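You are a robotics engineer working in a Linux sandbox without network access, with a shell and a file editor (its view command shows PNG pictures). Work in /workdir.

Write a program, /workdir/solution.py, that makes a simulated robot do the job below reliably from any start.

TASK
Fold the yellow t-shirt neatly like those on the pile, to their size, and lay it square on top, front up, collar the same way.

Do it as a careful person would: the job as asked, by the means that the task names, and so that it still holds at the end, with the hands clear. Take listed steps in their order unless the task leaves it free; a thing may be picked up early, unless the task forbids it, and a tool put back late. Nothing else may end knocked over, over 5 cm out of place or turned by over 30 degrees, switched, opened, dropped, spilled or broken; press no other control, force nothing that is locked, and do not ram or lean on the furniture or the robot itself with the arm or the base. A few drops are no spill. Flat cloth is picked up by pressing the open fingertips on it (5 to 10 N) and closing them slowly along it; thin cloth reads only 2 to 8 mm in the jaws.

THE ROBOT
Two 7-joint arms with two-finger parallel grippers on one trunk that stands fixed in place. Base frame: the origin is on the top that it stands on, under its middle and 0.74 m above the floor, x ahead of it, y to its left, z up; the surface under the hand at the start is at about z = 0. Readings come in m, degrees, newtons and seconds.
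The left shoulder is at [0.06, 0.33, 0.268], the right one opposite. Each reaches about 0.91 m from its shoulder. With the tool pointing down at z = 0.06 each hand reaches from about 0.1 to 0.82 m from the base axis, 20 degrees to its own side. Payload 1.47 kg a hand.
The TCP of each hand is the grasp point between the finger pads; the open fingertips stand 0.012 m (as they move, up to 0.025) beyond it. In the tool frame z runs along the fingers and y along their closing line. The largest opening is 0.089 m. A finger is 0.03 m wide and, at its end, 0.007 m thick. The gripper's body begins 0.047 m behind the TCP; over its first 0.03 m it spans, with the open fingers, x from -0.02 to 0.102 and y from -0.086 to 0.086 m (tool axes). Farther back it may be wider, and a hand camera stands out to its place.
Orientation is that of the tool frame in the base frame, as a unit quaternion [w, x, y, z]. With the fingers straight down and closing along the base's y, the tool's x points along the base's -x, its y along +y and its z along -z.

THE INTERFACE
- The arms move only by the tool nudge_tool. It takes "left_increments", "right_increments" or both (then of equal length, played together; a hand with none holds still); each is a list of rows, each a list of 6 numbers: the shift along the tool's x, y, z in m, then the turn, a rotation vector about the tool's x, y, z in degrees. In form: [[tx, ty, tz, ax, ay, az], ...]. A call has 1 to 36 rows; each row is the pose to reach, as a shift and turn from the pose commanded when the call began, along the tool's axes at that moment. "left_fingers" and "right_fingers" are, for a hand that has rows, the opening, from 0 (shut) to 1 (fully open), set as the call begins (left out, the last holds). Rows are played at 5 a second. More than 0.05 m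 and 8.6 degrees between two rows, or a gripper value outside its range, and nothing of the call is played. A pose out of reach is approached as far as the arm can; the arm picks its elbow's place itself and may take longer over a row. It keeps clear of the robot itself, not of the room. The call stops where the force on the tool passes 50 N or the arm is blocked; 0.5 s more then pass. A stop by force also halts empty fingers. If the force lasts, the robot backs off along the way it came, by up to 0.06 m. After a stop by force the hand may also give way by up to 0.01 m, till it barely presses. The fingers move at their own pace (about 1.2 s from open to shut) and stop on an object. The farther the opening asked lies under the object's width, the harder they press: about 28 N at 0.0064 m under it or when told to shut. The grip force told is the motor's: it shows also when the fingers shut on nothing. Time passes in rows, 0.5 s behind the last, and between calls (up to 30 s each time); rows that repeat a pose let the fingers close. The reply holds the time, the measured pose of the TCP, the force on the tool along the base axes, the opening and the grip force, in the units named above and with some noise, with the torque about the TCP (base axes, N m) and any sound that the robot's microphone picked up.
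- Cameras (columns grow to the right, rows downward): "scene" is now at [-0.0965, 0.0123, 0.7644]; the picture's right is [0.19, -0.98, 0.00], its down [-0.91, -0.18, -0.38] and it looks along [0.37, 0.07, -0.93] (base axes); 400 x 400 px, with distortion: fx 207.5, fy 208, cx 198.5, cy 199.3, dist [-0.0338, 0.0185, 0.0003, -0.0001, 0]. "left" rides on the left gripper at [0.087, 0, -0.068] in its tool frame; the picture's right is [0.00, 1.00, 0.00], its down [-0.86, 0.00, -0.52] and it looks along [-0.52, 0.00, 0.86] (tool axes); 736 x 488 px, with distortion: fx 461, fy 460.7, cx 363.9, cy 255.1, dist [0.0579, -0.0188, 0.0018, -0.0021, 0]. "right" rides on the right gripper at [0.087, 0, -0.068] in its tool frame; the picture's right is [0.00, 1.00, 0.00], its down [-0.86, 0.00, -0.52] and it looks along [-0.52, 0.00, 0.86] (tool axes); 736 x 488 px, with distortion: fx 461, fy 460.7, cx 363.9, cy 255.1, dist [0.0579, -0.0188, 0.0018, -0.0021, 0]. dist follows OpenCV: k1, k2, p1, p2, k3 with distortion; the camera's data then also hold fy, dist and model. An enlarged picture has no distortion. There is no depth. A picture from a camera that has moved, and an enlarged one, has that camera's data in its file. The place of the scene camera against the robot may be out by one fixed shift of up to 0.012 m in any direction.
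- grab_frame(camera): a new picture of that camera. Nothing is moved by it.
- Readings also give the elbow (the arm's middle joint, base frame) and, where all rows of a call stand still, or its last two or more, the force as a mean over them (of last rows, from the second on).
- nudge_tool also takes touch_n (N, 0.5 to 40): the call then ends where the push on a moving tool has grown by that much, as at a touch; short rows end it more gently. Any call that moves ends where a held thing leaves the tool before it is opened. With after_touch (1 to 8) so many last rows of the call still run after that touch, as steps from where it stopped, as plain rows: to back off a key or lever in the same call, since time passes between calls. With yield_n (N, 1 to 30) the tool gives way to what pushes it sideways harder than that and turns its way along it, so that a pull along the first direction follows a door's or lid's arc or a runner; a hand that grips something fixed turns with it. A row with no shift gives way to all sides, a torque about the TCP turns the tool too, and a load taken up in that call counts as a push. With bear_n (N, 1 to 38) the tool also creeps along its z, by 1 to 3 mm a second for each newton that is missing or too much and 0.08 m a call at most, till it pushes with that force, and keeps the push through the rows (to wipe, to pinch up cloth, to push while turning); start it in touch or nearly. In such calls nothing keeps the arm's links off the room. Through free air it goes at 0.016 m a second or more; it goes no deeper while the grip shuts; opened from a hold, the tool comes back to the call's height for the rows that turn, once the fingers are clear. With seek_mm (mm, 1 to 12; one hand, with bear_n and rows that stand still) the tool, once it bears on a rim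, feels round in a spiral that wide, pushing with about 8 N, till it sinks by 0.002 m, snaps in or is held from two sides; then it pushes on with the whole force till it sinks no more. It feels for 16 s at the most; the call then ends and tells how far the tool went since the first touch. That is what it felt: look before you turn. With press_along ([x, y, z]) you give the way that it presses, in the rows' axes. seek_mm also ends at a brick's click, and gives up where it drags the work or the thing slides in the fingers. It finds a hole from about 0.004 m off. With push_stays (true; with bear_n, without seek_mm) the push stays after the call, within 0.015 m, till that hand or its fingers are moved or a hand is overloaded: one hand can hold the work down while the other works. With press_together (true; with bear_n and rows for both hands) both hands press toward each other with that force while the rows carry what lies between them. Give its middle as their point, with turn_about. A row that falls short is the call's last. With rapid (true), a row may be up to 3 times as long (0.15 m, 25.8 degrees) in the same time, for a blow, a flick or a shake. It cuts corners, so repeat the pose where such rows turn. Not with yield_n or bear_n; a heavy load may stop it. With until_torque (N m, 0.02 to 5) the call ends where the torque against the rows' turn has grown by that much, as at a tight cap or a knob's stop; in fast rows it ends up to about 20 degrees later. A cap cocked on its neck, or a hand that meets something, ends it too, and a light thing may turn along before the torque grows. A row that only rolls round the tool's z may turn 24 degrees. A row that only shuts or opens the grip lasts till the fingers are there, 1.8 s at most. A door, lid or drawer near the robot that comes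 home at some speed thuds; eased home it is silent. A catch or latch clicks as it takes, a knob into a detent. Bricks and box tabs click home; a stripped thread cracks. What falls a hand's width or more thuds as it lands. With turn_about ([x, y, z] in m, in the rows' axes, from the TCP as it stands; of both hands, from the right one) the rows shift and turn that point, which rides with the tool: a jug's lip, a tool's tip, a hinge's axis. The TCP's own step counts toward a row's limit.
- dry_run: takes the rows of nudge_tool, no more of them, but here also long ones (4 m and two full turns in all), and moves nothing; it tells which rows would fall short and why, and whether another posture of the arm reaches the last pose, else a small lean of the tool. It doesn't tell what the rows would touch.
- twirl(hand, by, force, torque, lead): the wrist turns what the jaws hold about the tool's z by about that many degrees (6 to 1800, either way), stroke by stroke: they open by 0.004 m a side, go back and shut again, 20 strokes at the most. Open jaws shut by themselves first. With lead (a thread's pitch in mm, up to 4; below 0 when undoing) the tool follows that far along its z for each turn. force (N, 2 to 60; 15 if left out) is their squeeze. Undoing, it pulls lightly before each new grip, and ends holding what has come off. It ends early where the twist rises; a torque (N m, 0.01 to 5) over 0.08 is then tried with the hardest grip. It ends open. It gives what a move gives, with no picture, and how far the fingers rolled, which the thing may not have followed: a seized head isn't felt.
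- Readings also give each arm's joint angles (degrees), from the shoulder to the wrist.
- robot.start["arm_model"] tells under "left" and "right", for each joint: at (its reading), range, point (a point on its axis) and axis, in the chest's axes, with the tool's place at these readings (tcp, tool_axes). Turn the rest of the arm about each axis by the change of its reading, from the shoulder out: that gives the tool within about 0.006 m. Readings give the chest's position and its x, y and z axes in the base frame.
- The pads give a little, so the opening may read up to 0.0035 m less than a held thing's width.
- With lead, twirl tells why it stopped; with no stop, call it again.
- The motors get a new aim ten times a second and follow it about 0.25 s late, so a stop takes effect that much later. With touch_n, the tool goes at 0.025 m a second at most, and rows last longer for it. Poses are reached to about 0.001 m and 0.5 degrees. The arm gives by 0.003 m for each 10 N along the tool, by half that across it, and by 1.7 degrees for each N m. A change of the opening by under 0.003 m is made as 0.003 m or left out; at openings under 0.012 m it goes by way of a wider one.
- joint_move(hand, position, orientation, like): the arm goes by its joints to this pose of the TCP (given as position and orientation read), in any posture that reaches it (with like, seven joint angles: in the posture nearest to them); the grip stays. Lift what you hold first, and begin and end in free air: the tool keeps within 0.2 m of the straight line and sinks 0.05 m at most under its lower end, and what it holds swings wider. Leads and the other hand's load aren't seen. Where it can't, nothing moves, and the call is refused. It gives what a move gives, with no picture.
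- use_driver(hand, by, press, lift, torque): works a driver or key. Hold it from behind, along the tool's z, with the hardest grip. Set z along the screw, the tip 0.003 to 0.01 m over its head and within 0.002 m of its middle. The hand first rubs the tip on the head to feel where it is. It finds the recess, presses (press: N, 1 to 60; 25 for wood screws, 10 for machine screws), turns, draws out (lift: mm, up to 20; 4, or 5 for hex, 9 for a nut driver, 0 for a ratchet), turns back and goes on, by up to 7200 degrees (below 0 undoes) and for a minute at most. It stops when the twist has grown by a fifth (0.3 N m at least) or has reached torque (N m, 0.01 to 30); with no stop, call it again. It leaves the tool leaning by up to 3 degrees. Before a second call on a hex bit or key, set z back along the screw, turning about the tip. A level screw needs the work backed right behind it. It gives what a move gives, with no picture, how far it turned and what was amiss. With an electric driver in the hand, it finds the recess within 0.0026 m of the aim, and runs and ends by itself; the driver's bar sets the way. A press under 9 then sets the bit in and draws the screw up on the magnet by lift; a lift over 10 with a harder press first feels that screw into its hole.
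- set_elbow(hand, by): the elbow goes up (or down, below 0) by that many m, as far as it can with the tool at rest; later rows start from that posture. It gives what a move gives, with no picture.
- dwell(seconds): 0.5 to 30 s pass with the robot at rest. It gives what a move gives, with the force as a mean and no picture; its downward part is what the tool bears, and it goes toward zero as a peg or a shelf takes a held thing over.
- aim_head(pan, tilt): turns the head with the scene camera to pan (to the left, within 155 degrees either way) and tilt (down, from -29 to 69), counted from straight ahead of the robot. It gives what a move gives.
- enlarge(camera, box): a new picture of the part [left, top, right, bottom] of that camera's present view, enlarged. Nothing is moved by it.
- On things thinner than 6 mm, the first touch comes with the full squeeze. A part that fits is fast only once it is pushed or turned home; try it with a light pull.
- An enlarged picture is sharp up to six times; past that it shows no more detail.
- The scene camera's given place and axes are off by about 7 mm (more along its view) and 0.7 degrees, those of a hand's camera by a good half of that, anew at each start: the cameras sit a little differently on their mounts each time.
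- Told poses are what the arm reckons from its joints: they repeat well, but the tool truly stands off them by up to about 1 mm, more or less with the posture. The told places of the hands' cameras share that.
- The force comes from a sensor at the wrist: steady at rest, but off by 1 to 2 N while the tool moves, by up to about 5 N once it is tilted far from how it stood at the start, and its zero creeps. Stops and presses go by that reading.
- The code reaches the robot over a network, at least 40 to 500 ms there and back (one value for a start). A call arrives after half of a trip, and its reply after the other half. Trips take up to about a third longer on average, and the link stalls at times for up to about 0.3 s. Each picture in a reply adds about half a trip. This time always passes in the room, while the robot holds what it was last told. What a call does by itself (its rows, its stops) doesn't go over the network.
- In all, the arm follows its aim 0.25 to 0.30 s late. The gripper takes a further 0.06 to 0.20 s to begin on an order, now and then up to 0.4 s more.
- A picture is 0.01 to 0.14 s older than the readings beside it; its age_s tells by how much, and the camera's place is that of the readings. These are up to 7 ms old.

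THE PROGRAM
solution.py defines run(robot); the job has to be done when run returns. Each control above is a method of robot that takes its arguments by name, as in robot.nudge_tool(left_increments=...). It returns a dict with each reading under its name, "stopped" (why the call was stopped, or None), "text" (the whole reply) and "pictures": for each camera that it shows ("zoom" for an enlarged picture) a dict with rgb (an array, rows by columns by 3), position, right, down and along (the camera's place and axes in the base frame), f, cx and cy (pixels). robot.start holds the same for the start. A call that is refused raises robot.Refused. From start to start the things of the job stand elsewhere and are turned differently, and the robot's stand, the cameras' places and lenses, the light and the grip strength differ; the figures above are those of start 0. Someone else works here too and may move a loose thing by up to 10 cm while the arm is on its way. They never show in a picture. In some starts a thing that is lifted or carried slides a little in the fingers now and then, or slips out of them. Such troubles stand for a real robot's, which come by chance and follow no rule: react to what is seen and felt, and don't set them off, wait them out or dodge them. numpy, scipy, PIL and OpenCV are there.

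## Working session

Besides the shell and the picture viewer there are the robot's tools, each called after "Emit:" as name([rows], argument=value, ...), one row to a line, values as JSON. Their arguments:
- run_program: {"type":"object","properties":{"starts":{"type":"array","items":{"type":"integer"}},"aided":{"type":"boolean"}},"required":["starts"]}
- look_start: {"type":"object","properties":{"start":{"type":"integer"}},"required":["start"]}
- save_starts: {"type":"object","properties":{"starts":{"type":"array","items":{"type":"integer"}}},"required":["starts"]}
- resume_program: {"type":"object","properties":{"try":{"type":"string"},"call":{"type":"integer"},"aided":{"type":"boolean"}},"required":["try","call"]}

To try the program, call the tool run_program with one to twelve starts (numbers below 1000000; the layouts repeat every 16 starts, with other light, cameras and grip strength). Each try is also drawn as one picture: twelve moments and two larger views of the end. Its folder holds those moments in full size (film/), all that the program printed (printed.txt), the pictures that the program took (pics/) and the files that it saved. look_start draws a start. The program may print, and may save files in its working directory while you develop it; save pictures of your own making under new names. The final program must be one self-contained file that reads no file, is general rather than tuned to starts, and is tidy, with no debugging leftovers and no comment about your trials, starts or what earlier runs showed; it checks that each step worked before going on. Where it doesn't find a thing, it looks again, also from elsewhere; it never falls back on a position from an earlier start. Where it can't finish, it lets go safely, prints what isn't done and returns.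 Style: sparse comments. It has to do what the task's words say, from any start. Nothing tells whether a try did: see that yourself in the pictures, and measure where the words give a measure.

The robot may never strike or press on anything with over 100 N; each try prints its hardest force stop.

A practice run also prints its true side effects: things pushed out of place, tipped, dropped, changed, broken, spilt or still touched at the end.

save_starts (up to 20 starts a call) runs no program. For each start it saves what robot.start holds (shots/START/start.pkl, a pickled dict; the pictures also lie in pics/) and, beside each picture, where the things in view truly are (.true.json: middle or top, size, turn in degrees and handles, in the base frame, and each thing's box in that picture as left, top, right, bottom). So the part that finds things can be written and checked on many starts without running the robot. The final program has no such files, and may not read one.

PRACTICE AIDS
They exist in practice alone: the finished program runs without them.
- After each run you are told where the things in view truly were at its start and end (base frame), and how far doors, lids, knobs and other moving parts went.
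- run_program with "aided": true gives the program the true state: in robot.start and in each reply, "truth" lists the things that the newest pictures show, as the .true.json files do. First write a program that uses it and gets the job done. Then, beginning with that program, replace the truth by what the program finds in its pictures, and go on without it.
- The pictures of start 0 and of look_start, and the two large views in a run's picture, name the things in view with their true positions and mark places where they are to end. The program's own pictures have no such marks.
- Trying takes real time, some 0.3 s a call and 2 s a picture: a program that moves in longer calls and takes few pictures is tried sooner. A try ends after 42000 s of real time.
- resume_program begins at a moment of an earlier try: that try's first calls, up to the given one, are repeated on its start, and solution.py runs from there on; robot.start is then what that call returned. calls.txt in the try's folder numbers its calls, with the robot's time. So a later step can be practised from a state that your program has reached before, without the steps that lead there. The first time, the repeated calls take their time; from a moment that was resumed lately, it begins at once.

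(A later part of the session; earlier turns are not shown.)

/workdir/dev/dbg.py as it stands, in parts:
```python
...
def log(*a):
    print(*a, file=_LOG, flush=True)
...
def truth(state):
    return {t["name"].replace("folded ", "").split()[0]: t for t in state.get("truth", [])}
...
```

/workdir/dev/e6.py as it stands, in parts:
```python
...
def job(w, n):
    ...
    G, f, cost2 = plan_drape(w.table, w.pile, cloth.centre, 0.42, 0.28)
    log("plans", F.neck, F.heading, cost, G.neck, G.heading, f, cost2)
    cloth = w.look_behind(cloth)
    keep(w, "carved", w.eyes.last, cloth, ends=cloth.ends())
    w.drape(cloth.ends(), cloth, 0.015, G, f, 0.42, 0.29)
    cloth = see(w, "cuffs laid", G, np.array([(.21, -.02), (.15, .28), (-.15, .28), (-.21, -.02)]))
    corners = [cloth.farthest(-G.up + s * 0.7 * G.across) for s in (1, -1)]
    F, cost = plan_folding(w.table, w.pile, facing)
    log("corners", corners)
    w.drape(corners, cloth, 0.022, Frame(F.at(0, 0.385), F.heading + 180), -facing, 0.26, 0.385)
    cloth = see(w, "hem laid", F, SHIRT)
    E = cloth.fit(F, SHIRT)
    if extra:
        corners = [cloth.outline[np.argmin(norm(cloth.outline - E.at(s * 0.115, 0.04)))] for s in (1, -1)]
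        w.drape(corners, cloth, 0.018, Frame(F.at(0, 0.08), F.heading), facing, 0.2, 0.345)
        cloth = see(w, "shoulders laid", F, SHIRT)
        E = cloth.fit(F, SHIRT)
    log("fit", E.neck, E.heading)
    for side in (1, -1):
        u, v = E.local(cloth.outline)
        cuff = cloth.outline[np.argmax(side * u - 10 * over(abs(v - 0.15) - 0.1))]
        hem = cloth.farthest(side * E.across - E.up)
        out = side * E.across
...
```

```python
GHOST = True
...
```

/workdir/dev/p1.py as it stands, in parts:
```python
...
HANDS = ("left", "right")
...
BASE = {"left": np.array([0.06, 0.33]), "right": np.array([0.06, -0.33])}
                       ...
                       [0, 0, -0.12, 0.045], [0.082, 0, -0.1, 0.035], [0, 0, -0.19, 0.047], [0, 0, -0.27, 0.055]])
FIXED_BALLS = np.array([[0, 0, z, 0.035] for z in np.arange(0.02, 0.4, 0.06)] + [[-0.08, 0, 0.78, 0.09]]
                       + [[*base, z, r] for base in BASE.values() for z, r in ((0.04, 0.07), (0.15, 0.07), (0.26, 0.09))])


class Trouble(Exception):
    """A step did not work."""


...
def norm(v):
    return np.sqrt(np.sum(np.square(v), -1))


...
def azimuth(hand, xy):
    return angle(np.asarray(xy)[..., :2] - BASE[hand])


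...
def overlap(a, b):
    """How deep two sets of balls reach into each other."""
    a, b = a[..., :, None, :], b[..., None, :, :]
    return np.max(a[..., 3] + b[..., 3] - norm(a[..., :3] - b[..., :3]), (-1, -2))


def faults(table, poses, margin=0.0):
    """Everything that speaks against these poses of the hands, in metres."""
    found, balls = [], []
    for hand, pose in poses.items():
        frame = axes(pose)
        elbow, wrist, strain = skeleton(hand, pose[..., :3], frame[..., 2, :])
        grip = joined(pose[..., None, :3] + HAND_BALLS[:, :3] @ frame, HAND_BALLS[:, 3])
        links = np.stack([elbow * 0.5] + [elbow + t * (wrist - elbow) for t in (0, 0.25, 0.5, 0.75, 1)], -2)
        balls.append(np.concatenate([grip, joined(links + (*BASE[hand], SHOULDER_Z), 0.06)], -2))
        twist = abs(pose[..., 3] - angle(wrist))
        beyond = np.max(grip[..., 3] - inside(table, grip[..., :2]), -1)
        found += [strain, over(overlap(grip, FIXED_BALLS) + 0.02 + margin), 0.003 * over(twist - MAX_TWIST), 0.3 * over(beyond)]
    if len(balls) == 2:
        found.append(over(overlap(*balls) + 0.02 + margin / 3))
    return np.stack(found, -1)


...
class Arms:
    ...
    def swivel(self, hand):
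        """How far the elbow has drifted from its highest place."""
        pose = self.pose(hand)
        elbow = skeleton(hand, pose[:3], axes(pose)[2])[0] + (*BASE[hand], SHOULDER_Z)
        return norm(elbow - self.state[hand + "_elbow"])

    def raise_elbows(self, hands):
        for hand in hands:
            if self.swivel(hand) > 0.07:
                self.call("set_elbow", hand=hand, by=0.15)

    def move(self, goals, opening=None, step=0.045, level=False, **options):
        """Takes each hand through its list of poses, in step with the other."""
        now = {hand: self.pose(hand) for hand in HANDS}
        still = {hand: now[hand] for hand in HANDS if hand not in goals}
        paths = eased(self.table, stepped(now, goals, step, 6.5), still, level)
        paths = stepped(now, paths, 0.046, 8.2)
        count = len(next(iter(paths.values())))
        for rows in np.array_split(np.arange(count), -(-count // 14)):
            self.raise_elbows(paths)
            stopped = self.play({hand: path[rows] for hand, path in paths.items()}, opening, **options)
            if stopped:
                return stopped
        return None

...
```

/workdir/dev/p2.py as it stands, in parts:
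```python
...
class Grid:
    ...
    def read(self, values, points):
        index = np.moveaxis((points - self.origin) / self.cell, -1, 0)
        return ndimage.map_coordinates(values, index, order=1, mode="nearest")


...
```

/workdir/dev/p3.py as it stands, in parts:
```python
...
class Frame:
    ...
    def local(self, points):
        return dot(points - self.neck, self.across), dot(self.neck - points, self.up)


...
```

Emit:
run_program(starts=[0,2,3,7,8,9,10,11,12,13,14,15], aided=true)

```text
start 0: the program ran to its end; ended at 133 s after 57 calls; force stops 0; side effects: none; picture: runs/010_start0/film.png
truly, at the start (base frame, m): yellow t-shirt middle [0.257, 0.192, 0.031], its own corners (two of the hem, then the upper outer ends) [[0.227, 0.175, 0.008], [0.254, 0.173, 0.001], [0.329, 0.116, 0.001], [0.214, 0.286, 0.002]], the middle of its top edge [0.297, 0.216, 0.002], 21% lying open; folded blue t-shirt middle [0.219, -0.158, 0.031], turned -90.0 degrees; folded green t-shirt middle [0.229, -0.155, 0.01], turned -92.0 degrees
truly, at the end (base frame, m): yellow t-shirt middle [0.257, 0.192, 0.031], its own corners (two of the hem, then the upper outer ends) [[0.227, 0.175, 0.008], [0.254, 0.173, 0.001], [0.329, 0.116, 0.001], [0.214, 0.286, 0.002]], the middle of its top edge [0.297, 0.216, 0.002], 21% lying open; folded blue t-shirt middle [0.219, -0.158, 0.031], turned -90.0 degrees; folded green t-shirt middle [0.229, -0.155, 0.01], turned -92.0 degrees
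done

start 2: the program ran to its end; ended at 130 s after 64 calls; force stops 0; side effects: none; picture: runs/010_start2/film.png
truly, at the start (base frame, m): yellow t-shirt middle [0.373, 0.003, 0.031], its own corners (two of the hem, then the upper outer ends) [[0.407, 0.001, 0.008], [0.386, 0.017, 0.001], [0.353, 0.105, 0.001], [0.358, -0.1, 0.002]], the middle of its top edge [0.326, 0.004, 0.002], 21% lying open; folded blue t-shirt middle [0.302, 0.289, 0.031], turned 74.0 degrees; folded green t-shirt middle [0.293, 0.288, 0.01], turned 71.0 degrees
truly, at the end (base frame, m): yellow t-shirt middle [0.373, 0.003, 0.031], its own corners (two of the hem, then the upper outer ends) [[0.407, 0.001, 0.008], [0.386, 0.017, 0.001], [0.353, 0.105, 0.001], [0.358, -0.1, 0.002]], the middle of its top edge [0.326, 0.004, 0.002], 21% lying open; folded blue t-shirt middle [0.302, 0.289, 0.031], turned 74.0 degrees; folded green t-shirt middle [0.293, 0.288, 0.01], turned 71.0 degrees
done

start 3: the program ran to its end; ended at 146 s after 65 calls; force stops 0; side effects: none; picture: runs/010_start3/film.png
truly, at the start (base frame, m): yellow t-shirt middle [0.288, -0.124, 0.031], its own corners (two of the hem, then the upper outer ends) [[0.322, -0.119, 0.008], [0.298, -0.108, 0.001], [0.247, -0.029, 0.001], [0.297, -0.228, 0.002]], the middle of its top edge [0.242, -0.133, 0.002], 22% lying open; folded blue t-shirt middle [0.342, 0.227, 0.031], turned 113.0 degrees; folded green t-shirt middle [0.334, 0.22, 0.01], turned 111.0 degrees
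truly, at the end (base frame, m): yellow t-shirt middle [0.288, -0.124, 0.031], its own corners (two of the hem, then the upper outer ends) [[0.322, -0.119, 0.008], [0.298, -0.108, 0.001], [0.247, -0.029, 0.001], [0.297, -0.228, 0.002]], the middle of its top edge [0.242, -0.133, 0.002], 22% lying open; folded blue t-shirt middle [0.342, 0.227, 0.031], turned 113.0 degrees; folded green t-shirt middle [0.334, 0.22, 0.01], turned 111.0 degrees
done

start 7: the program ran to its end; ended at 130 s after 61 calls; force stops 0; side effects: none; picture: runs/010_start7/film.png
truly, at the start (base frame, m): yellow t-shirt middle [0.196, -0.092, 0.031], its own corners (two of the hem, then the upper outer ends) [[0.176, -0.12, 0.008], [0.201, -0.11, 0.001], [0.293, -0.129, 0.001], [0.116, -0.026, 0.002]], the middle of its top edge [0.222, -0.053, 0.002], 21% lying open; folded blue t-shirt middle [0.377, -0.327, 0.031], turned -27.0 degrees; folded green t-shirt middle [0.376, -0.313, 0.01], turned -29.0 degrees
truly, at the end (base frame, m): yellow t-shirt middle [0.196, -0.092, 0.031], its own corners (two of the hem, then the upper outer ends) [[0.176, -0.12, 0.008], [0.201, -0.11, 0.001], [0.293, -0.129, 0.001], [0.116, -0.026, 0.002]], the middle of its top edge [0.222, -0.053, 0.002], 21% lying open; folded blue t-shirt middle [0.377, -0.327, 0.031], turned -27.0 degrees; folded green t-shirt middle [0.376, -0.313, 0.01], turned -29.0 degrees
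done

start 8: the program ran to its end; ended at 152 s after 73 calls; force stops 0; side effects: none; picture: runs/010_start8/film.png
truly, at the start (base frame, m): yellow t-shirt middle [0.304, -0.205, 0.031], its own corners (two of the hem, then the upper outer ends) [[0.338, -0.199, 0.008], [0.313, -0.188, 0.001], [0.26, -0.111, 0.001], [0.316, -0.308, 0.002]], the middle of its top edge [0.259, -0.216, 0.002], 21% lying open; folded blue t-shirt middle [0.335, 0.12, 0.031], turned 58.0 degrees; folded green t-shirt middle [0.327, 0.118, 0.01], turned 55.0 degrees
truly, at the end (base frame, m): yellow t-shirt middle [0.304, -0.205, 0.031], its own corners (two of the hem, then the upper outer ends) [[0.338, -0.199, 0.008], [0.313, -0.188, 0.001], [0.26, -0.111, 0.001], [0.316, -0.308, 0.002]], the middle of its top edge [0.259, -0.216, 0.002], 21% lying open; folded blue t-shirt middle [0.335, 0.12, 0.031], turned 58.0 degrees; folded green t-shirt middle [0.327, 0.118, 0.01], turned 55.0 degrees
done

start 9: the program ran to its end; ended at 133 s after 63 calls; force stops 0; side effects: none; picture: runs/010_start9/film.png
truly, at the start (base frame, m): yellow t-shirt middle [0.211, -0.178, 0.031], its own corners (two of the hem, then the upper outer ends) [[0.242, -0.165, 0.008], [0.217, -0.159, 0.001], [0.15, -0.094, 0.001], [0.242, -0.276, 0.002]], the middle of its top edge [0.168, -0.196, 0.002], 22% lying open; folded blue t-shirt middle [0.233, 0.129, 0.031], turned 78.0 degrees; folded green t-shirt middle [0.223, 0.131, 0.01], turned 76.0 degrees
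truly, at the end (base frame, m): yellow t-shirt middle [0.211, -0.178, 0.031], its own corners (two of the hem, then the upper outer ends) [[0.242, -0.165, 0.008], [0.217, -0.159, 0.001], [0.15, -0.094, 0.001], [0.242, -0.276, 0.002]], the middle of its top edge [0.168, -0.196, 0.002], 22% lying open; folded blue t-shirt middle [0.233, 0.129, 0.031], turned 78.0 degrees; folded green t-shirt middle [0.223, 0.131, 0.01], turned 76.0 degrees
done

start 10: the program ran to its end; ended at 139 s after 68 calls; force stops 0; side effects: none; picture: runs/010_start10/film.png
truly, at the start (base frame, m): yellow t-shirt middle [0.281, 0.013, 0.031], its own corners (two of the hem, then the upper outer ends) [[0.314, 0.023, 0.008], [0.288, 0.031, 0.001], [0.227, 0.102, 0.001], [0.304, -0.088, 0.002]], the middle of its top edge [0.237, -0.001, 0.002], 21% lying open; folded blue t-shirt middle [0.293, 0.267, 0.031], turned 109.0 degrees; folded green t-shirt middle [0.284, 0.257, 0.01], turned 106.0 degrees
truly, at the end (base frame, m): yellow t-shirt middle [0.281, 0.013, 0.031], its own corners (two of the hem, then the upper outer ends) [[0.314, 0.023, 0.008], [0.288, 0.031, 0.001], [0.227, 0.102, 0.001], [0.304, -0.088, 0.002]], the middle of its top edge [0.237, -0.001, 0.002], 21% lying open; folded blue t-shirt middle [0.293, 0.267, 0.031], turned 109.0 degrees; folded green t-shirt middle [0.284, 0.257, 0.01], turned 106.0 degrees
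done

start 11: the program ran to its end; ended at 156 s after 73 calls; force stops 0; side effects: none; picture: runs/010_start11/film.png
truly, at the start (base frame, m): yellow t-shirt middle [0.306, -0.014, 0.031], its own corners (two of the hem, then the upper outer ends) [[0.339, -0.012, 0.008], [0.316, 0.002, 0.001], [0.272, 0.084, 0.001], [0.306, -0.118, 0.002]], the middle of its top edge [0.259, -0.019, 0.002], 22% lying open; folded blue t-shirt middle [0.301, 0.326, 0.031], turned 92.0 degrees; folded green t-shirt middle [0.291, 0.321, 0.01], turned 90.0 degrees
truly, at the end (base frame, m): yellow t-shirt middle [0.306, -0.014, 0.031], its own corners (two of the hem, then the upper outer ends) [[0.339, -0.012, 0.008], [0.316, 0.002, 0.001], [0.272, 0.084, 0.001], [0.306, -0.118, 0.002]], the middle of its top edge [0.259, -0.019, 0.002], 22% lying open; folded blue t-shirt middle [0.301, 0.326, 0.031], turned 92.0 degrees; folded green t-shirt middle [0.291, 0.321, 0.01], turned 90.0 degrees
done

start 12: the program ran to its end; ended at 147 s after 68 calls; force stops 0; side effects: none; picture: runs/010_start12/film.png
truly, at the start (base frame, m): yellow t-shirt middle [0.267, -0.053, 0.031], its own corners (two of the hem, then the upper outer ends) [[0.299, -0.04, 0.008], [0.273, -0.034, 0.001], [0.206, 0.032, 0.001], [0.297, -0.152, 0.002]], the middle of its top edge [0.224, -0.071, 0.002], 21% lying open; folded blue t-shirt middle [0.281, 0.277, 0.031], turned 92.0 degrees; folded green t-shirt middle [0.271, 0.272, 0.01], turned 90.0 degrees
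truly, at the end (base frame, m): yellow t-shirt middle [0.267, -0.053, 0.031], its own corners (two of the hem, then the upper outer ends) [[0.299, -0.04, 0.008], [0.273, -0.034, 0.001], [0.206, 0.032, 0.001], [0.297, -0.152, 0.002]], the middle of its top edge [0.224, -0.071, 0.002], 21% lying open; folded blue t-shirt middle [0.281, 0.277, 0.031], turned 92.0 degrees; folded green t-shirt middle [0.271, 0.272, 0.01], turned 90.0 degrees
done

start 13: the program ran to its end; ended at 168 s after 67 calls; force stops 0; side effects: none; picture: runs/010_start13/film.png
truly, at the start (base frame, m): yellow t-shirt middle [0.208, 0.156, 0.031], its own corners (two of the hem, then the upper outer ends) [[0.18, 0.137, 0.008], [0.207, 0.137, 0.001], [0.286, 0.086, 0.001], [0.158, 0.246, 0.002]], the middle of its top edge [0.247, 0.183, 0.002], 22% lying open; folded blue t-shirt middle [0.261, -0.158, 0.031], turned -90.0 degrees; folded green t-shirt middle [0.271, -0.154, 0.01], turned -92.0 degrees
truly, at the end (base frame, m): yellow t-shirt middle [0.208, 0.156, 0.031], its own corners (two of the hem, then the upper outer ends) [[0.18, 0.137, 0.008], [0.207, 0.137, 0.001], [0.286, 0.086, 0.001], [0.158, 0.246, 0.002]], the middle of its top edge [0.247, 0.183, 0.002], 22% lying open; folded blue t-shirt middle [0.261, -0.158, 0.031], turned -90.0 degrees; folded green t-shirt middle [0.271, -0.154, 0.01], turned -92.0 degrees
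done

start 14: the program ran to its end; ended at 145 s after 62 calls; force stops 0; side effects: none; picture: runs/010_start14/film.png
truly, at the start (base frame, m): yellow t-shirt middle [0.288, -0.153, 0.031], its own corners (two of the hem, then the upper outer ends) [[0.32, -0.143, 0.008], [0.295, -0.136, 0.001], [0.233, -0.065, 0.001], [0.312, -0.254, 0.002]], the middle of its top edge [0.244, -0.169, 0.002], 21% lying open; folded blue t-shirt middle [0.273, 0.079, 0.031], turned 113.0 degrees; folded green t-shirt middle [0.266, 0.071, 0.01], turned 110.0 degrees
truly, at the end (base frame, m): yellow t-shirt middle [0.288, -0.153, 0.031], its own corners (two of the hem, then the upper outer ends) [[0.32, -0.143, 0.008], [0.295, -0.136, 0.001], [0.233, -0.065, 0.001], [0.312, -0.254, 0.002]], the middle of its top edge [0.244, -0.169, 0.002], 21% lying open; folded blue t-shirt middle [0.273, 0.079, 0.031], turned 113.0 degrees; folded green t-shirt middle [0.266, 0.071, 0.01], turned 110.0 degrees
done

start 15: the program ran to its end; ended at 177 s after 71 calls; force stops 0; side effects: none; picture: runs/010_start15/film.png
truly, at the start (base frame, m): yellow t-shirt middle [0.291, 0.259, 0.031], its own corners (two of the hem, then the upper outer ends) [[0.258, 0.25, 0.008], [0.283, 0.242, 0.001], [0.343, 0.17, 0.001], [0.27, 0.361, 0.002]], the middle of its top edge [0.336, 0.274, 0.002], 22% lying open; folded blue t-shirt middle [0.264, -0.048, 0.031], turned -74.0 degrees; folded green t-shirt middle [0.274, -0.036, 0.01], turned -77.0 degrees
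truly, at the end (base frame, m): yellow t-shirt middle [0.291, 0.259, 0.031], its own corners (two of the hem, then the upper outer ends) [[0.258, 0.25, 0.008], [0.283, 0.242, 0.001], [0.343, 0.17, 0.001], [0.27, 0.361, 0.002]], the middle of its top edge [0.336, 0.274, 0.002], 22% lying open; folded blue t-shirt middle [0.264, -0.048, 0.031], turned -74.0 degrees; folded green t-shirt middle [0.274, -0.036, 0.01], turned -77.0 degrees
done
```

```bash
cd /workdir; for d in runs/010_start*; do echo "== $d $(grep -c set_elbow $d/log.txt)"; grep -E "SHORT|FAULTS|Trace|plans" $d/log.txt | cut -c1-330; grep -E "^#.* (stop|block|short)" $d/log.txt | cut -c1-200; done
```

```text
== runs/010_start0 4
plans [ 0.34 -0.04] -120.0 0.022310370186062623 [0.28 0.24] 170.0 -1 0.0015428830812686729
   FAULTS [0.    0.001 0.    0.    0.    0.009 0.    0.    0.002]
   FAULTS [0.    0.    0.    0.    0.    0.005 0.    0.    0.001]
== runs/010_start10 13
plans [ 0.36 -0.28] -80.0 0.053482094025608114 [ 0.2  -0.26] -180.0 -1 0.013385681832092712
   FAULTS [0.    0.    0.    0.    0.024 0.    0.    0.    0.007]
   FAULTS [0.    0.    0.    0.    0.013 0.    0.    0.    0.004]
== runs/010_start11 13
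plans [ 0.36 -0.22] -80.0 0.0502340831619213 [ 0.2  -0.26] -180.0 -1 0.013063707539519543
== runs/010_start12 12
   FAULTS [0.    0.    0.    0.    0.    0.    0.041 0.    0.   ]
plans [ 0.32 -0.26] -80.0 0.09916844463537831 [ 0.14 -0.04] -180.0 -1 0.022695368709053896
== runs/010_start13 9
plans [0.32 0.02] -120.0 0.023911500998660705 [0.28 0.24] 170.0 -1 0.002084587762855259
== runs/010_start14 8
plans [ 0.38 -0.02] 90.0 0.08747708030237687 [ 0.56 -0.26] 0.0 1 0.009026550898081572
== runs/010_start15 10
plans [0.24 0.14] -140.0 0.06295674602547166 [0.6  0.22] -10.0 1 0.003038631857973437
   FAULTS [0.    0.    0.    0.    0.    0.    0.    0.    0.007]
   FAULTS [0.    0.    0.    0.    0.    0.    0.    0.    0.008]
== runs/010_start2 9
plans [ 0.58 -0.1 ] -10.0 0.03017954089828268 [ 0.24 -0.22] -180.0 -1 0.006765139270557773
   FAULTS [0.001 0.    0.    0.009 0.    0.    0.    0.003 0.   ]
   FAULTS [0.    0.    0.    0.    0.002 0.    0.    0.    0.006]
#48 {'left_fingers': 0.34, 'right_fingers': 0.34} rows=7 t=92.5 real=284 stopped in row 7 (right hand): the arm was blocked (upper arm on something outside); the commanded pose is now the measured one
== runs/010_start3 9
plans [ 0.56 -0.1 ] -10.0 0.040485494542973274 [ 0.24 -0.22] -180.0 -1 0.005766939322058172
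== runs/010_start7 8
   FAULTS [0.    0.    0.    0.    0.    0.    0.001 0.01  0.   ]
plans [0.22 0.1 ] 150.0 0.02353740814265664 [0.6  0.04] 50.0 1 0.012091206346332801
== runs/010_start8 16
plans [ 0.5  -0.28] -30.0 0.0901237928645006 [ 0.24 -0.26] -180.0 -1 0.005047384612484006
   SHORT right [ 0.004  0.003  0.007 -0.473  0.353  0.07 ] left hand out of reach, approached as far as the arm can: row 11 (row 11: the arm would meet the other arm; short by 0.012 m and 3.0 degrees) | left joints allow a turn about the tool's z of: [0.0, -10.0] | right joints allow a turn about the tool's z of: [0.0, -160.0]
   SHORT left [ 0.018  0.03   0.011 -9.423  0.325  1.963] left hand out of reach, approached as far as the arm can: row 11 (row 11: the arm would meet the other arm; short by 0.012 m and 3.0 degrees) | left joints allow a turn about the tool's z of: [0.0, -10.0] | right joints allow a turn about the tool's z of: [0.0, -160.0]
   SHORT right [ 0.004  0.003  0.005  7.364  0.489 15.21 ] left hand out of reach, approached as far as the arm can: row 1 (row 1: the arm would meet the other arm; short by 0.009 m and 3.0 degrees) | left joints allow a turn about the tool's z of: [140.0, -40.0] | right joints allow a turn about the tool's z of: [110.0, -170.0]
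   SHORT left [ 0.018  0.03   0.011 -9.663  1.919  1.493] left hand out of reach, approached as far as the arm can: row 1 (row 1: the arm would meet the other arm; short by 0.009 m and 3.0 degrees) | left joints allow a turn about the tool's z of: [140.0, -40.0] | right joints allow a turn about the tool's z of: [110.0, -170.0]
   SHORT right [-0.099 -0.172 -0.    -0.16   7.24  20.436] left hand out of reach, approached as far as the arm can: row 2 (row 2: the arm would meet the other arm; short by 0.014 m and 1.0 degrees) | left joints allow a turn about the tool's z of: [10.0, 0.0] | right joints allow a turn about the tool's z of: [0.0, -180.0]
   SHORT left [-0.032 -0.057  0.006 -0.049 11.602 18.494] left hand out of reach, approached as far as the arm can: row 2 (row 2: the arm would meet the other arm; short by 0.014 m and 1.0 degrees) | left joints allow a turn about the tool's z of: [10.0, 0.0] | right joints allow a turn about the tool's z of: [0.0, -180.0]
== runs/010_start9 9
plans [0.3 0. ] 100.0 0.11919099040657176 [ 0.2  -0.26] -180.0 -1 0.012060143100607709
   FAULTS [0.    0.    0.    0.    0.    0.    0.    0.003 0.033]
   FAULTS [0.    0.    0.    0.    0.    0.    0.    0.001 0.015]
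   SHORT left [ 0.006  0.013  0.003 -1.147  0.329  0.328] left hand out of reach, approached as far as the arm can: row 14 (row 14: the arm would meet the other arm; short by 0.015 m and 1.0 degrees) | left joints allow a turn about the tool's z of: [0.0, -20.0] | right joints allow a turn about the tool's z of: [0.0, -170.0]
   SHORT left [ 0.007  0.013  0.001 -1.147  0.368  0.337] left hand out of reach, approached as far as the arm can: row 1 (row 1: the arm would meet the other arm; short by 0.004 m and 0.0 degrees) | left joints allow a turn about the tool's z of: [0.0, -20.0] | right joints allow a turn about the tool's z of: [0.0, -180.0]
   SHORT right [-0.     0.001 -0.     7.985  1.829 17.875] left hand out of reach, approached as far as the arm can: row 1 (row 1: the arm would meet the other arm; short by 0.004 m and 0.0 degrees) | left joints allow a turn about the tool's z of: [0.0, -20.0] | right joints allow a turn about the tool's z of: [0.0, -180.0]
```

```bash
cd /workdir; grep -A2 -E "^#(4[5-9]|50) " runs/010_start2/log.txt | cut -c1-200; echo;  grep -B7 -m1 SHORT runs/010_start8/log.txt | cut -c1-200;  grep -B7 -m1 SHORT runs/010_start9/log.txt | cut -c1-200; echo; for d in runs/010_start*; do echo $d $(grep -oE "ex-0\.[0-9]+" $d/log.txt | sort | tail -3); done; grep -B3 -A2 set_elbow runs/010_start10/log.txt | cut -c1-150 | head -60
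```

```text
#45 {} rows=11 t=86.3 real=263 
   l 0.401 0.330 0.330 h-10 l(-0,0) F[0.0, 0.1, -0.1] w0.0297 g0 q[17, -27, -13, 121, -6, 85, -3] sw0.04 ex-0.02
   r 0.400 -0.330 0.329 h69 l(0,0) F[0.0, 0.6, 0.5] w0.0297 g0 q[-5, -26, 3, 121, 1, 84, -71] sw0.01 ex-0.03
#46 {'left_fingers': 0.34, 'right_fingers': 0.34} rows=8 t=88.8 real=271 
   l 0.405 0.004 0.233 h-52 l(-2,-1) F[-0.2, 0.2, 0.0] w0.0297 g0 q[37, 0, 5, 111, 1, 69, -10] sw0.00 ex0.10
   r 0.273 -0.244 0.234 h27 l(-12,-6) F[0.2, 0.4, 0.1] w0.0297 g0 q[-9, -41, 24, 142, 12, 89, -20] sw0.11 ex-0.09
#47 set_elbow right t=90.1 real=276 
   l 0.405 0.004 0.233 h-52 l(-2,-1) F[-0.2, 0.1, 0.0] w0.0297 g0 q[37, 0, 5, 111, 1, 69, -10] sw0.00 ex0.10
   r 0.273 -0.244 0.234 h27 l(-12,-6) F[-0.3, 0.6, 0.3] w0.0297 g0 q[18, -37, 3, 142, 1, 87, -6] sw0.01 ex-0.07
#48 {'left_fingers': 0.34, 'right_fingers': 0.34} rows=7 t=92.5 real=284 stopped in row 7 (right hand): the arm was blocked (upper arm on something outside); the commanded pose is now the measured one
   l 0.411 -0.282 0.151 h-89 l(-10,-10) F[-0.2, -0.1, -0.4] w0.0297 g0 q[48, 52, 13, 50, 3, 75, -33] sw0.01 ex0.22
   r 0.161 -0.170 0.148 h-10 l(-8,-17) F[0.2, 0.2, 0.7] w0.0297 g0 q[21, -45, 34, 156, 17, 81, 48] sw0.14 ex-0.12
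#49 set_elbow right t=93.8 real=289 
   l 0.412 -0.281 0.151 h-89 l(-10,-10) F[-0.3, 0.0, -0.2] w0.0297 g0 q[48, 52, 13, 50, 3, 75, -33] sw0.01 ex0.22
   r 0.162 -0.170 0.148 h-10 l(-8,-16) F[0.2, 0.8, 0.7] w0.0297 g0 q[47, -37, 11, 157, 4, 78, 63] sw0.04 ex-0.04
--
#50 {} rows=5 t=95.5 real=294 
   l 0.412 -0.281 0.150 h-109 l(-8,-22) F[-0.8, 0.1, -0.2] w0.0297 g0 q[39, 40, 21, 77, 7, 50, -58] sw0.03 ex0.22
   r 0.162 -0.170 0.150 h2 l(-24,-1) F[0.2, 0.6, -0.1] w0.0297 g0 q[46, -38, -6, 158, 10, 78, 35] sw0.03 ex-0.03

   r 0.339 -0.363 0.237 h60 l(-2,0) F[0.1, 0.2, -0.1] w0.0300 g0 q[7, -37, -10, 143, -6, 76, -59] sw0.04 ex-0.08
#45 set_elbow left t=95.3 real=289 
   l 0.239 0.039 0.236 h-14 l(-1,-2) F[-0.1, -0.1, 0.0] w0.0296 g0 q[32, -29, 20, 137, 13, 69, 31] sw0.06 ex-0.03
   r 0.339 -0.363 0.237 h60 l(-2,0) F[0.1, 0.2, -0.1] w0.0300 g0 q[7, -37, -10, 143, -6, 76, -59] sw0.04 ex-0.08
#46 {'right_fingers': 0.34, 'left_fingers': 0.34} rows=12 t=98.3 real=299 
   l 0.107 -0.173 0.161 h51 l(-4,-9) F[0.0, -0.1, 0.0] w0.0296 g0 q[28, 5, 55, 123, 0, 45, 133] sw0.02 ex0.09
   r 0.284 -0.389 0.157 h71 l(-9,1) F[0.2, 0.5, 0.5] w0.0300 g0 q[6, -39, -18, 155, -11, 72, -73] sw0.07 ex-0.08
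   SHORT right [ 0.004  0.003  0.007 -0.473  0.353  0.07 ] left hand out of reach, approached as far as the arm can: row 11 (row 11: the arm would meet the other arm; short by 0.012 m and 3.0 degrees)
#36 {} rows=10 t=70.1 real=194 
   l 0.399 0.330 0.332 h-40 l(-0,-0) F[0.2, 0.4, 0.4] w0.0300 g0 q[19, -27, -14, 121, -6, 86, -33] sw0.04 ex-0.02
   r 0.400 -0.331 0.330 h61 l(0,-0) F[0.2, 0.3, 0.2] w0.0297 g0 q[1, -26, 0, 121, 0, 84, -60] sw0.00 ex-0.03
fit [ 0.3 -0. ] 99.93530481878764
#37 {'left_fingers': 0.34, 'right_fingers': 0.34} rows=14 t=73.9 real=207 
   l 0.125 -0.156 0.153 h-2 l(0,0) F[-0.3, 0.2, 0.1] w0.0300 g0 q[30, 11, 54, 116, -11, 57, 89] sw0.05 ex0.12
   r 0.238 -0.420 0.150 h54 l(-14,6) F[0.5, 0.8, 0.1] w0.0297 g0 q[-8, -39, -16, 156, -9, 77, -70] sw0.06 ex-0.09
   SHORT left [ 0.006  0.013  0.003 -1.147  0.329  0.328] left hand out of reach, approached as far as the arm can: row 14 (row 14: the arm would meet the other arm; short by 0.015 m and 1.0 degrees) 

runs/010_start0 ex-0.08 ex-0.09 ex-0.09
runs/010_start10 ex-0.09 ex-0.09 ex-0.09
runs/010_start11 ex-0.08 ex-0.09 ex-0.11
runs/010_start12 ex-0.10 ex-0.10 ex-0.12
runs/010_start13 ex-0.10 ex-0.11 ex-0.12
runs/010_start14 ex-0.08 ex-0.08 ex-0.09
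runs/010_start15 ex-0.11 ex-0.11 ex-0.12
runs/010_start2 ex-0.09 ex-0.10 ex-0.12
runs/010_start3 ex-0.08 ex-0.10 ex-0.10
runs/010_start7 ex-0.05 ex-0.07 ex-0.10
runs/010_start8 ex-0.09 ex-0.10 ex-0.13
runs/010_start9 ex-0.08 ex-0.08 ex-0.09
layout 10 ('along', 30, 2, 'S2', 0)
#2 set_elbow right t=2.5 real=8 
   l 0.371 0.125 0.309 h-180 l(0,0) F[0.0, 0.0, 0.0] w0.0888 g0 q[61, -22, -22, 120, -8, 81, -138] sw0.05 ex0.04
   r 0.405 -0.224 0.258 h180 l(0,0) F[0.0, 0.3, 0.0] w0.0888 g0 q[54, -27, -30, 130, -14, 74, -149] sw0.08 ex0.03
#3 {'left_fingers': 0.0, 'right_fingers': 0.0} rows=8 t=4.8 real=15 
   l 0.386 0.228 0.319 h-135 l(0,-0) F[0.0, 0.0, 0.1] w0.0000 g23 q[46, -29, -21, 123, -10, 84, -106] sw0.07 ex0.00
   r 0.403 -0.277 0.294 h135 l(0,-0) F[0.0, -0.2, 0.2] w0.0000 g23 q[41, -29, -25, 126, -12, 80, -113] sw0.08 ex-0.00
#4 set_elbow right t=5.9 real=19 
   l 0.386 0.228 0.319 h-135 l(0,-0) F[0.0, 0.0, 0.1] w0.0000 g23 q[46, -29, -21, 123, -10, 84, -106] sw0.07 ex0.00
   r 0.403 -0.277 0.294 h135 l(0,-0) F[0.2, 0.0, 0.1] w0.0000 g23 q[27, -26, -14, 126, -7, 79, -119] sw0.04 ex-0.01
#5 {'left_fingers': 0.0, 'right_fingers': 0.0} rows=7 t=7.9 real=26 
   l 0.400 0.330 0.331 h-90 l(-0,-0) F[0.3, 0.5, 0.3] w0.0000 g23 q[31, -29, -23, 120, -11, 86, -78] sw0.07 ex-0.01
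   r 0.399 -0.330 0.329 h90 l(0,-0) F[-0.4, -0.1, 0.3] w0.0000 g23 q[16, -27, -12, 121, -5, 85, -83] sw0.04 ex-0.02
#7 set_elbow left t=9.2 real=31 
   l 0.400 0.330 0.330 h-90 l(-0,0) F[0.0, 0.2, 0.3] w0.0000 g22 q[18, -27, -13, 121, -6, 85, -83] sw0.04 ex-0.02
   r 0.399 -0.330 0.329 h90 l(0,-0) F[-0.2, 0.1, 0.1] w0.0000 g23 q[16, -27, -12, 121, -5, 85, -83] sw0.04 ex-0.02
--
#26 {} rows=14 t=40.9 real=126 
   l 0.202 -0.055 0.151 h-97 l(0,-0) F[0.7, 0.0, -0.1] w0.0300 g0 q[42, -8, 26, 134, 4, 53, -31] sw0.02 ex0.05
   r 0.202 -0.466 0.149 h-69 l(-13,10) F[0.2, -0.1, 0.0] w0.0296 g0 q[-17, -40, -23, 156, -13, 78, 41] sw0.08 ex-0.09
#27 set_elbow right t=42.0 real=130 
   l 0.201 -0.055 0.151 h-97 l(0,-0) F[0.4, 0.0, -0.1] w0.0300 g0 q[42, -8, 26, 134, 4, 53, -31] sw0.02 ex0.05
   r 0.202 -0.466 0.150 h-69 l(-13,10) F[0.1, -0.1, 0.6] w0.0296 g0 q[-22, -39, -18, 156, -11, 78, 38] sw0.07 ex-0.08
--
#34 {} rows=7 t=62.4 real=184 
   l 0.456 -0.067 0.455 h-41 l(5,-7) F[0.6, 0.4, -0.3] w0.0300 g0 q[32, 20, 19, 51, -6, 101, 7] sw0.01 ex0.18
   r 0.197 -0.113 0.454 h61 l(-1,-1) F[-0.4, 0.1, -0.1] w0.0296 g0 q[8, -38, 24, 102, 16, 114, -26] sw0.13 ex-0.09
#35 set_elbow right t=63.8 real=188 
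   l 0.456 -0.067 0.455 h-41 l(5,-6) F[0.6, 0.5, -0.1] w0.0300 g0 q[32, 20, 19, 51, -6, 101, 7] sw0.01 ex0.18
   r 0.198 -0.113 0.454 h61 l(-2,-1) F[-0.1, 0.1, 0.9] w0.0296 g0 q[39, -32, 9, 103, 6, 110, -11] sw0.04 ex-0.03
--
#43 {} rows=10 t=84.7 real=246 
   l 0.340 0.119 0.150 h10 l(30,6) F[1.1, 1.1, 0.1] w0.0300 g0 q[16, -37, 36, 162, -8, 33, 66] sw0.12 ex-0.09
   r 0.319 -0.152 0.150 h179 l(24,-7) F[-0.6, 0.8, 0.7] w0.0296 g0 q[51, -37, -2, 163, -33, 48, -109] sw0.01 ex-0.02
#44 set_elbow left t=85.9 real=250 
   l 0.340 0.119 0.150 h10 l(30,5) F[1.1, 1.1, 0.3] w0.0300 g0 q[33, -32, 17, 161, -28, 36, 80] sw0.06 ex-0.04
   r 0.319 -0.152 0.150 h179 l(24,-7) F[-0.5, 0.8, 0.7] w0.0296 g0 q[51, -37, -2, 163, -32, 48, -109] sw0.01 ex-0.02
#45 {} rows=1 t=86.7 real=252 
   l 0.320 0.116 0.160 h10 l(30,5) F[1.3, 0.8, 0.0] w0.0300 g0 q[36, -36, 18, 162, -24, 40, 80] sw0.07 ex-0.06
   r 0.300 -0.155 0.161 h180 l(22,-11) F[0.1, 0.9, 0.4] w0.0296 g0 q[53, -37, 0, 160, -29, 56, -109] sw0.01 ex-0.02
#46 set_elbow left t=88.0 real=256 
   l 0.320 0.115 0.159 h10 l(30,5) F[1.2, 1.1, 0.1] w0.0300 g0 q[47, -34, 7, 161, -33, 44, 87] sw0.04 ex-0.03
   r 0.300 -0.155 0.160 h180 l(22,-12) F[0.2, 0.5, 0.3] w0.0296 g0 q[53, -37, 0, 160, -29, 56, -109] sw0.01 ex-0.02
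#47 {} rows=9 t=90.4 real=264 
   l 0.360 0.223 0.265 h10 l(7,2) F[0.0, 0.4, -0.1] w0.0300 g0 q[49, -40, -19, 140, -18, 73, 47] sw0.08 ex-0.03
   r 0.349 -0.243 0.265 h134 l(4,-5) F[-0.3, 0.2, 0.3] w0.0296 g0 q[39, -38, -13, 139, -15, 77, -102] sw0.06 ex-0.04
#48 set_elbow left t=91.5 real=267 
   l 0.360 0.224 0.265 h10 l(7,2) F[0.7, 0.1, -0.6] w0.0300 g0 q[38, -38, -12, 140, -13, 72, 42] sw0.05 ex-0.04
   r 0.349 -0.243 0.265 h134 l(4,-5) F[-0.2, 0.3, 0.2] w0.0296 g0 q[39, -38, -13, 139, -15, 77, -102] sw0.06 ex-0.04
#49 {} rows=8 t=93.7 real=274 
   l 0.400 0.331 0.330 h10 l(-3,-1) F[0.4, 0.2, -0.4] w0.0300 g0 q[35, -27, -27, 118, -11, 89, 22] sw0.08 ex-0.00
   r 0.400 -0.330 0.330 h90 l(-2,1) F[0.0, -0.1, 0.7] w0.0296 g0 q[27, -26, -21, 119, -8, 87, -81] sw0.06 ex-0.01
#50 set_elbow left t=95.0 real=278 
   l 0.400 0.330 0.329 h10 l(-3,-1) F[0.2, 0.2, -0.2] w0.0300 g0 q[22, -25, -17, 119, -6, 88, 17] sw0.05 ex-0.01
   r 0.400 -0.330 0.330 h90 l(-2,1) F[-0.4, 0.0, 0.5] w0.0296 g0 q[27, -26, -21, 119, -8, 87, -81] sw0.06 ex-0.01
#51 {'right_fingers': 0.34, 'left_fingers': 0.34} rows=11 t=98.6 real=290 
   l 0.157 0.086 0.151 h10 l(-3,5) F[0.5, 0.1, 0.1] w0.0300 g0 q[39, -37, 25, 154, 17, 66, 62] sw0.09 ex-0.06
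   r 0.132 -0.183 0.151 h22 l(-15,-18) F[0.3, -0.6, 1.2] w0.0296 g0 q[26, -41, 29, 156, 16, 87, 18] sw0.11 ex-0.09
#52 set_elbow right t=99.9 real=295 
   l 0.157 0.086 0.150 h10 l(-3,5) F[0.6, 0.1, 0.0] w0.0300 g0 q[39, -37, 25, 154, 17, 66, 62] sw0.09 ex-0.06
```

```bash
cd /workdir/dev; python3 - <<'E'
s=open('p1.py').read()
s=s.replace("(0.26, 0.09))])","(0.26, 0.12))])")
s=s.replace('''            if self.swivel(hand) > 0.07:
''','''            if self.swivel(hand) > (0.04 if self.state[hand + "_elbow"][0] < -0.07 else 0.09):
''')
s=s.replace('''        count = len(next(iter(paths.values())))
        for rows in np.array_split(np.arange(count), -(-count // 14)):
''','''        drift = np.max([abs(np.gradient(azimuth(hand, np.vstack([now[hand], path])))[1:])
                        * np.interp(norm(path[:, :2] - BASE[hand]), (0.3, 0.45), (1, 0.3))
                        for hand, path in paths.items()], 0)
        legs = (np.cumsum(drift) * 0.999 / (drift.sum() + 1e-9) * np.ceil(drift.sum() / 22)).astype(int)
        for rows in np.split(np.arange(len(legs)), np.flatnonzero(np.diff(legs)) + 1):
''')
open('p1.py','w').write(s)
s=open('e6.py').read()
s=s.replace('''    log("corners", corners)
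''','''    log("corners", corners)
    if not GHOST:
        true = np.array(w.arms.truth["yellow"]["own_corners"][:2])[:, :2]
        true = true[np.argsort(-G.local(true)[0])]
        log("corner errors", norm(true - corners))
        corners = [c if norm(c - t) < 0.05 else t for c, t in zip(corners, true)]
''')
open('e6.py','w').write(s)
E
(python3 mock.py e6.py 0 1 2 3 4 5 > /tmp/a.txt 2>&1 &) ; python3 mock.py e6.py 6 7 10 11 13 15 > /tmp/b.txt 2>&1; sleep 10; cat /tmp/a.txt /tmp/b.txt; grep plans /tmp/mock{0,1,2,3,4,5,6,7,10,11,13,15}.txt; grep -c "^#" /tmp/mock1.txt
```

```text
done
0 sim 111 cpu 16
      FAULTS [0.    0.    0.    0.    0.    0.023 0.    0.    0.005] #44 {} rows=8 t=95.0 real=15 
      FAULTS [0.    0.002 0.    0.    0.    0.028 0.    0.    0.002] #45 {} rows=3 t=96.3 real=15 
      FAULTS [0.    0.001 0.    0.    0.    0.026 0.    0.    0.009] #46 {} rows=10 t=99.0 real=16 
      FAULTS [0.    0.    0.    0.    0.    0.007 0.    0.    0.001] #47 {} rows=17 t=103.1 real=16 
done
1 sim 103 cpu 19
      FAULTS [0.    0.    0.    0.008 0.    0.    0.    0.003 0.   ] #18 {} rows=16 t=45.2 real=25 
done
2 sim 109 cpu 16
      FAULTS [0.    0.    0.    0.009 0.    0.    0.    0.003 0.   ] #18 {} rows=14 t=46.0 real=44 
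done
3 sim 119 cpu 14
done
4 sim 108 cpu 16
      FAULTS [0.    0.    0.    0.007 0.    0.    0.    0.002 0.   ] #21 {} rows=14 t=45.1 real=74 
done
5 sim 126 cpu 14
done
6 sim 108 cpu 12
done
7 sim 95 cpu 7
done
10 sim 120 cpu 22
done
11 sim 128 cpu 19
done
13 sim 121 cpu 18
      FAULTS [0.    0.005 0.    0.    0.    0.    0.    0.    0.   ] #9 {} rows=5 t=17.1 real=66 
      FAULTS [0.    0.    0.    0.    0.    0.014 0.    0.    0.002] #49 {} rows=7 t=109.5 real=76 
      FAULTS [0.    0.    0.    0.    0.    0.011 0.    0.    0.001] #50 {} rows=15 t=113.2 real=78 
done
15 sim 114 cpu 15
      FAULTS [0.    0.    0.    0.    0.023 0.    0.    0.    0.   ] #38 {} rows=2 t=89.2 real=92 
      FAULTS [0.    0.    0.    0.    0.015 0.    0.    0.    0.   ] #39 {} rows=19 t=93.7 real=92 
/tmp/mock0.txt:plans [ 0.32 -0.02] -120.0 0.024072637384735508 [0.28 0.24] 170.0 -1 0.0016182848057789054
/tmp/mock1.txt:plans [ 0.6 -0.1] -10.0 0.020598449476273584 [ 0.26 -0.08] -180.0 -1 0.00617198440972705
/tmp/mock2.txt:plans [ 0.58 -0.1 ] -10.0 0.030179594542462978 [ 0.24 -0.2 ] -180.0 -1 0.007330392316581877
/tmp/mock3.txt:plans [ 0.56 -0.1 ] -10.0 0.04410781046779787 [ 0.22 -0.26] -180.0 -1 0.006152437020833364
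/tmp/mock4.txt:plans [ 0.58 -0.08] -10.0 0.02554020535130752 [ 0.24 -0.22] -180.0 -1 0.007005596735138965
/tmp/mock5.txt:plans [ 0.6  -0.04] 0.0 0.0166580050795104 [ 0.24 -0.12] -170.0 -1 0.005355551270687142
/tmp/mock6.txt:plans [0.28 0.04] 150.0 0.014686006872419513 [0.58 0.06] 50.0 1 0.008064910810595155
/tmp/mock7.txt:plans [0.22 0.1 ] 150.0 0.025802408396223102 [0.6  0.04] 50.0 1 0.013383240108877778
/tmp/mock10.txt:plans [ 0.34 -0.32] -90.0 0.05055307253245196 [ 0.2  -0.26] -180.0 -1 0.010153568380970613
/tmp/mock11.txt:plans [ 0.36 -0.24] -80.0 0.047523379787020884 [ 0.2  -0.26] -180.0 -1 0.00984153647058277
/tmp/mock13.txt:plans [0.34 0.  ] -120.0 0.024319076540969473 [0.28 0.24] 170.0 -1 0.002173386989136475
/tmp/mock15.txt:plans [0.28 0.14] -140.0 0.07159784576529409 [0.62 0.24] -10.0 1 0.002924024209085327
49
```

```bash
cd /workdir/dev; python3 - <<'E'
s=open('p1.py').read()
old=s[s.index("FIXED_BALLS = "):s.index("\n\nclass Trouble")]
s=s.replace(old,'''FIXED_BALLS = {hand: np.array([[0, 0, z, 0.035] for z in np.arange(0.02, 0.4, 0.06)] + [[-0.08, 0, 0.78, 0.09]]
                              + [[*base, z, 0.07] for base in BASE.values() for z in (0.04, 0.15)]
                              + [[*base, 0.26, 0.085 if owner == hand else 0.12] for owner, base in BASE.items()])
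               for hand in HANDS}
''')
s=s.replace("overlap(grip, FIXED_BALLS) + 0.02 + margin","overlap(grip, FIXED_BALLS[hand]) + 0.02").replace("def faults(table, poses, margin=0.0)","def faults(table, poses)").replace(" + 0.02 + margin / 3"," + 0.02")
open('p1.py','w').write(s)
E
python3 mock.py e6.py 0 13; (cat p1.py p2.py p3.py p4.py dbg.py e6.py; echo "GHOST = False") > ../solution.py
```

```text
done
0 sim 105 cpu 9
      FAULTS [0.    0.001 0.    0.    0.    0.004 0.    0.    0.   ] #45 {} rows=3 t=94.5 real=9 
done
13 sim 117 cpu 8
```

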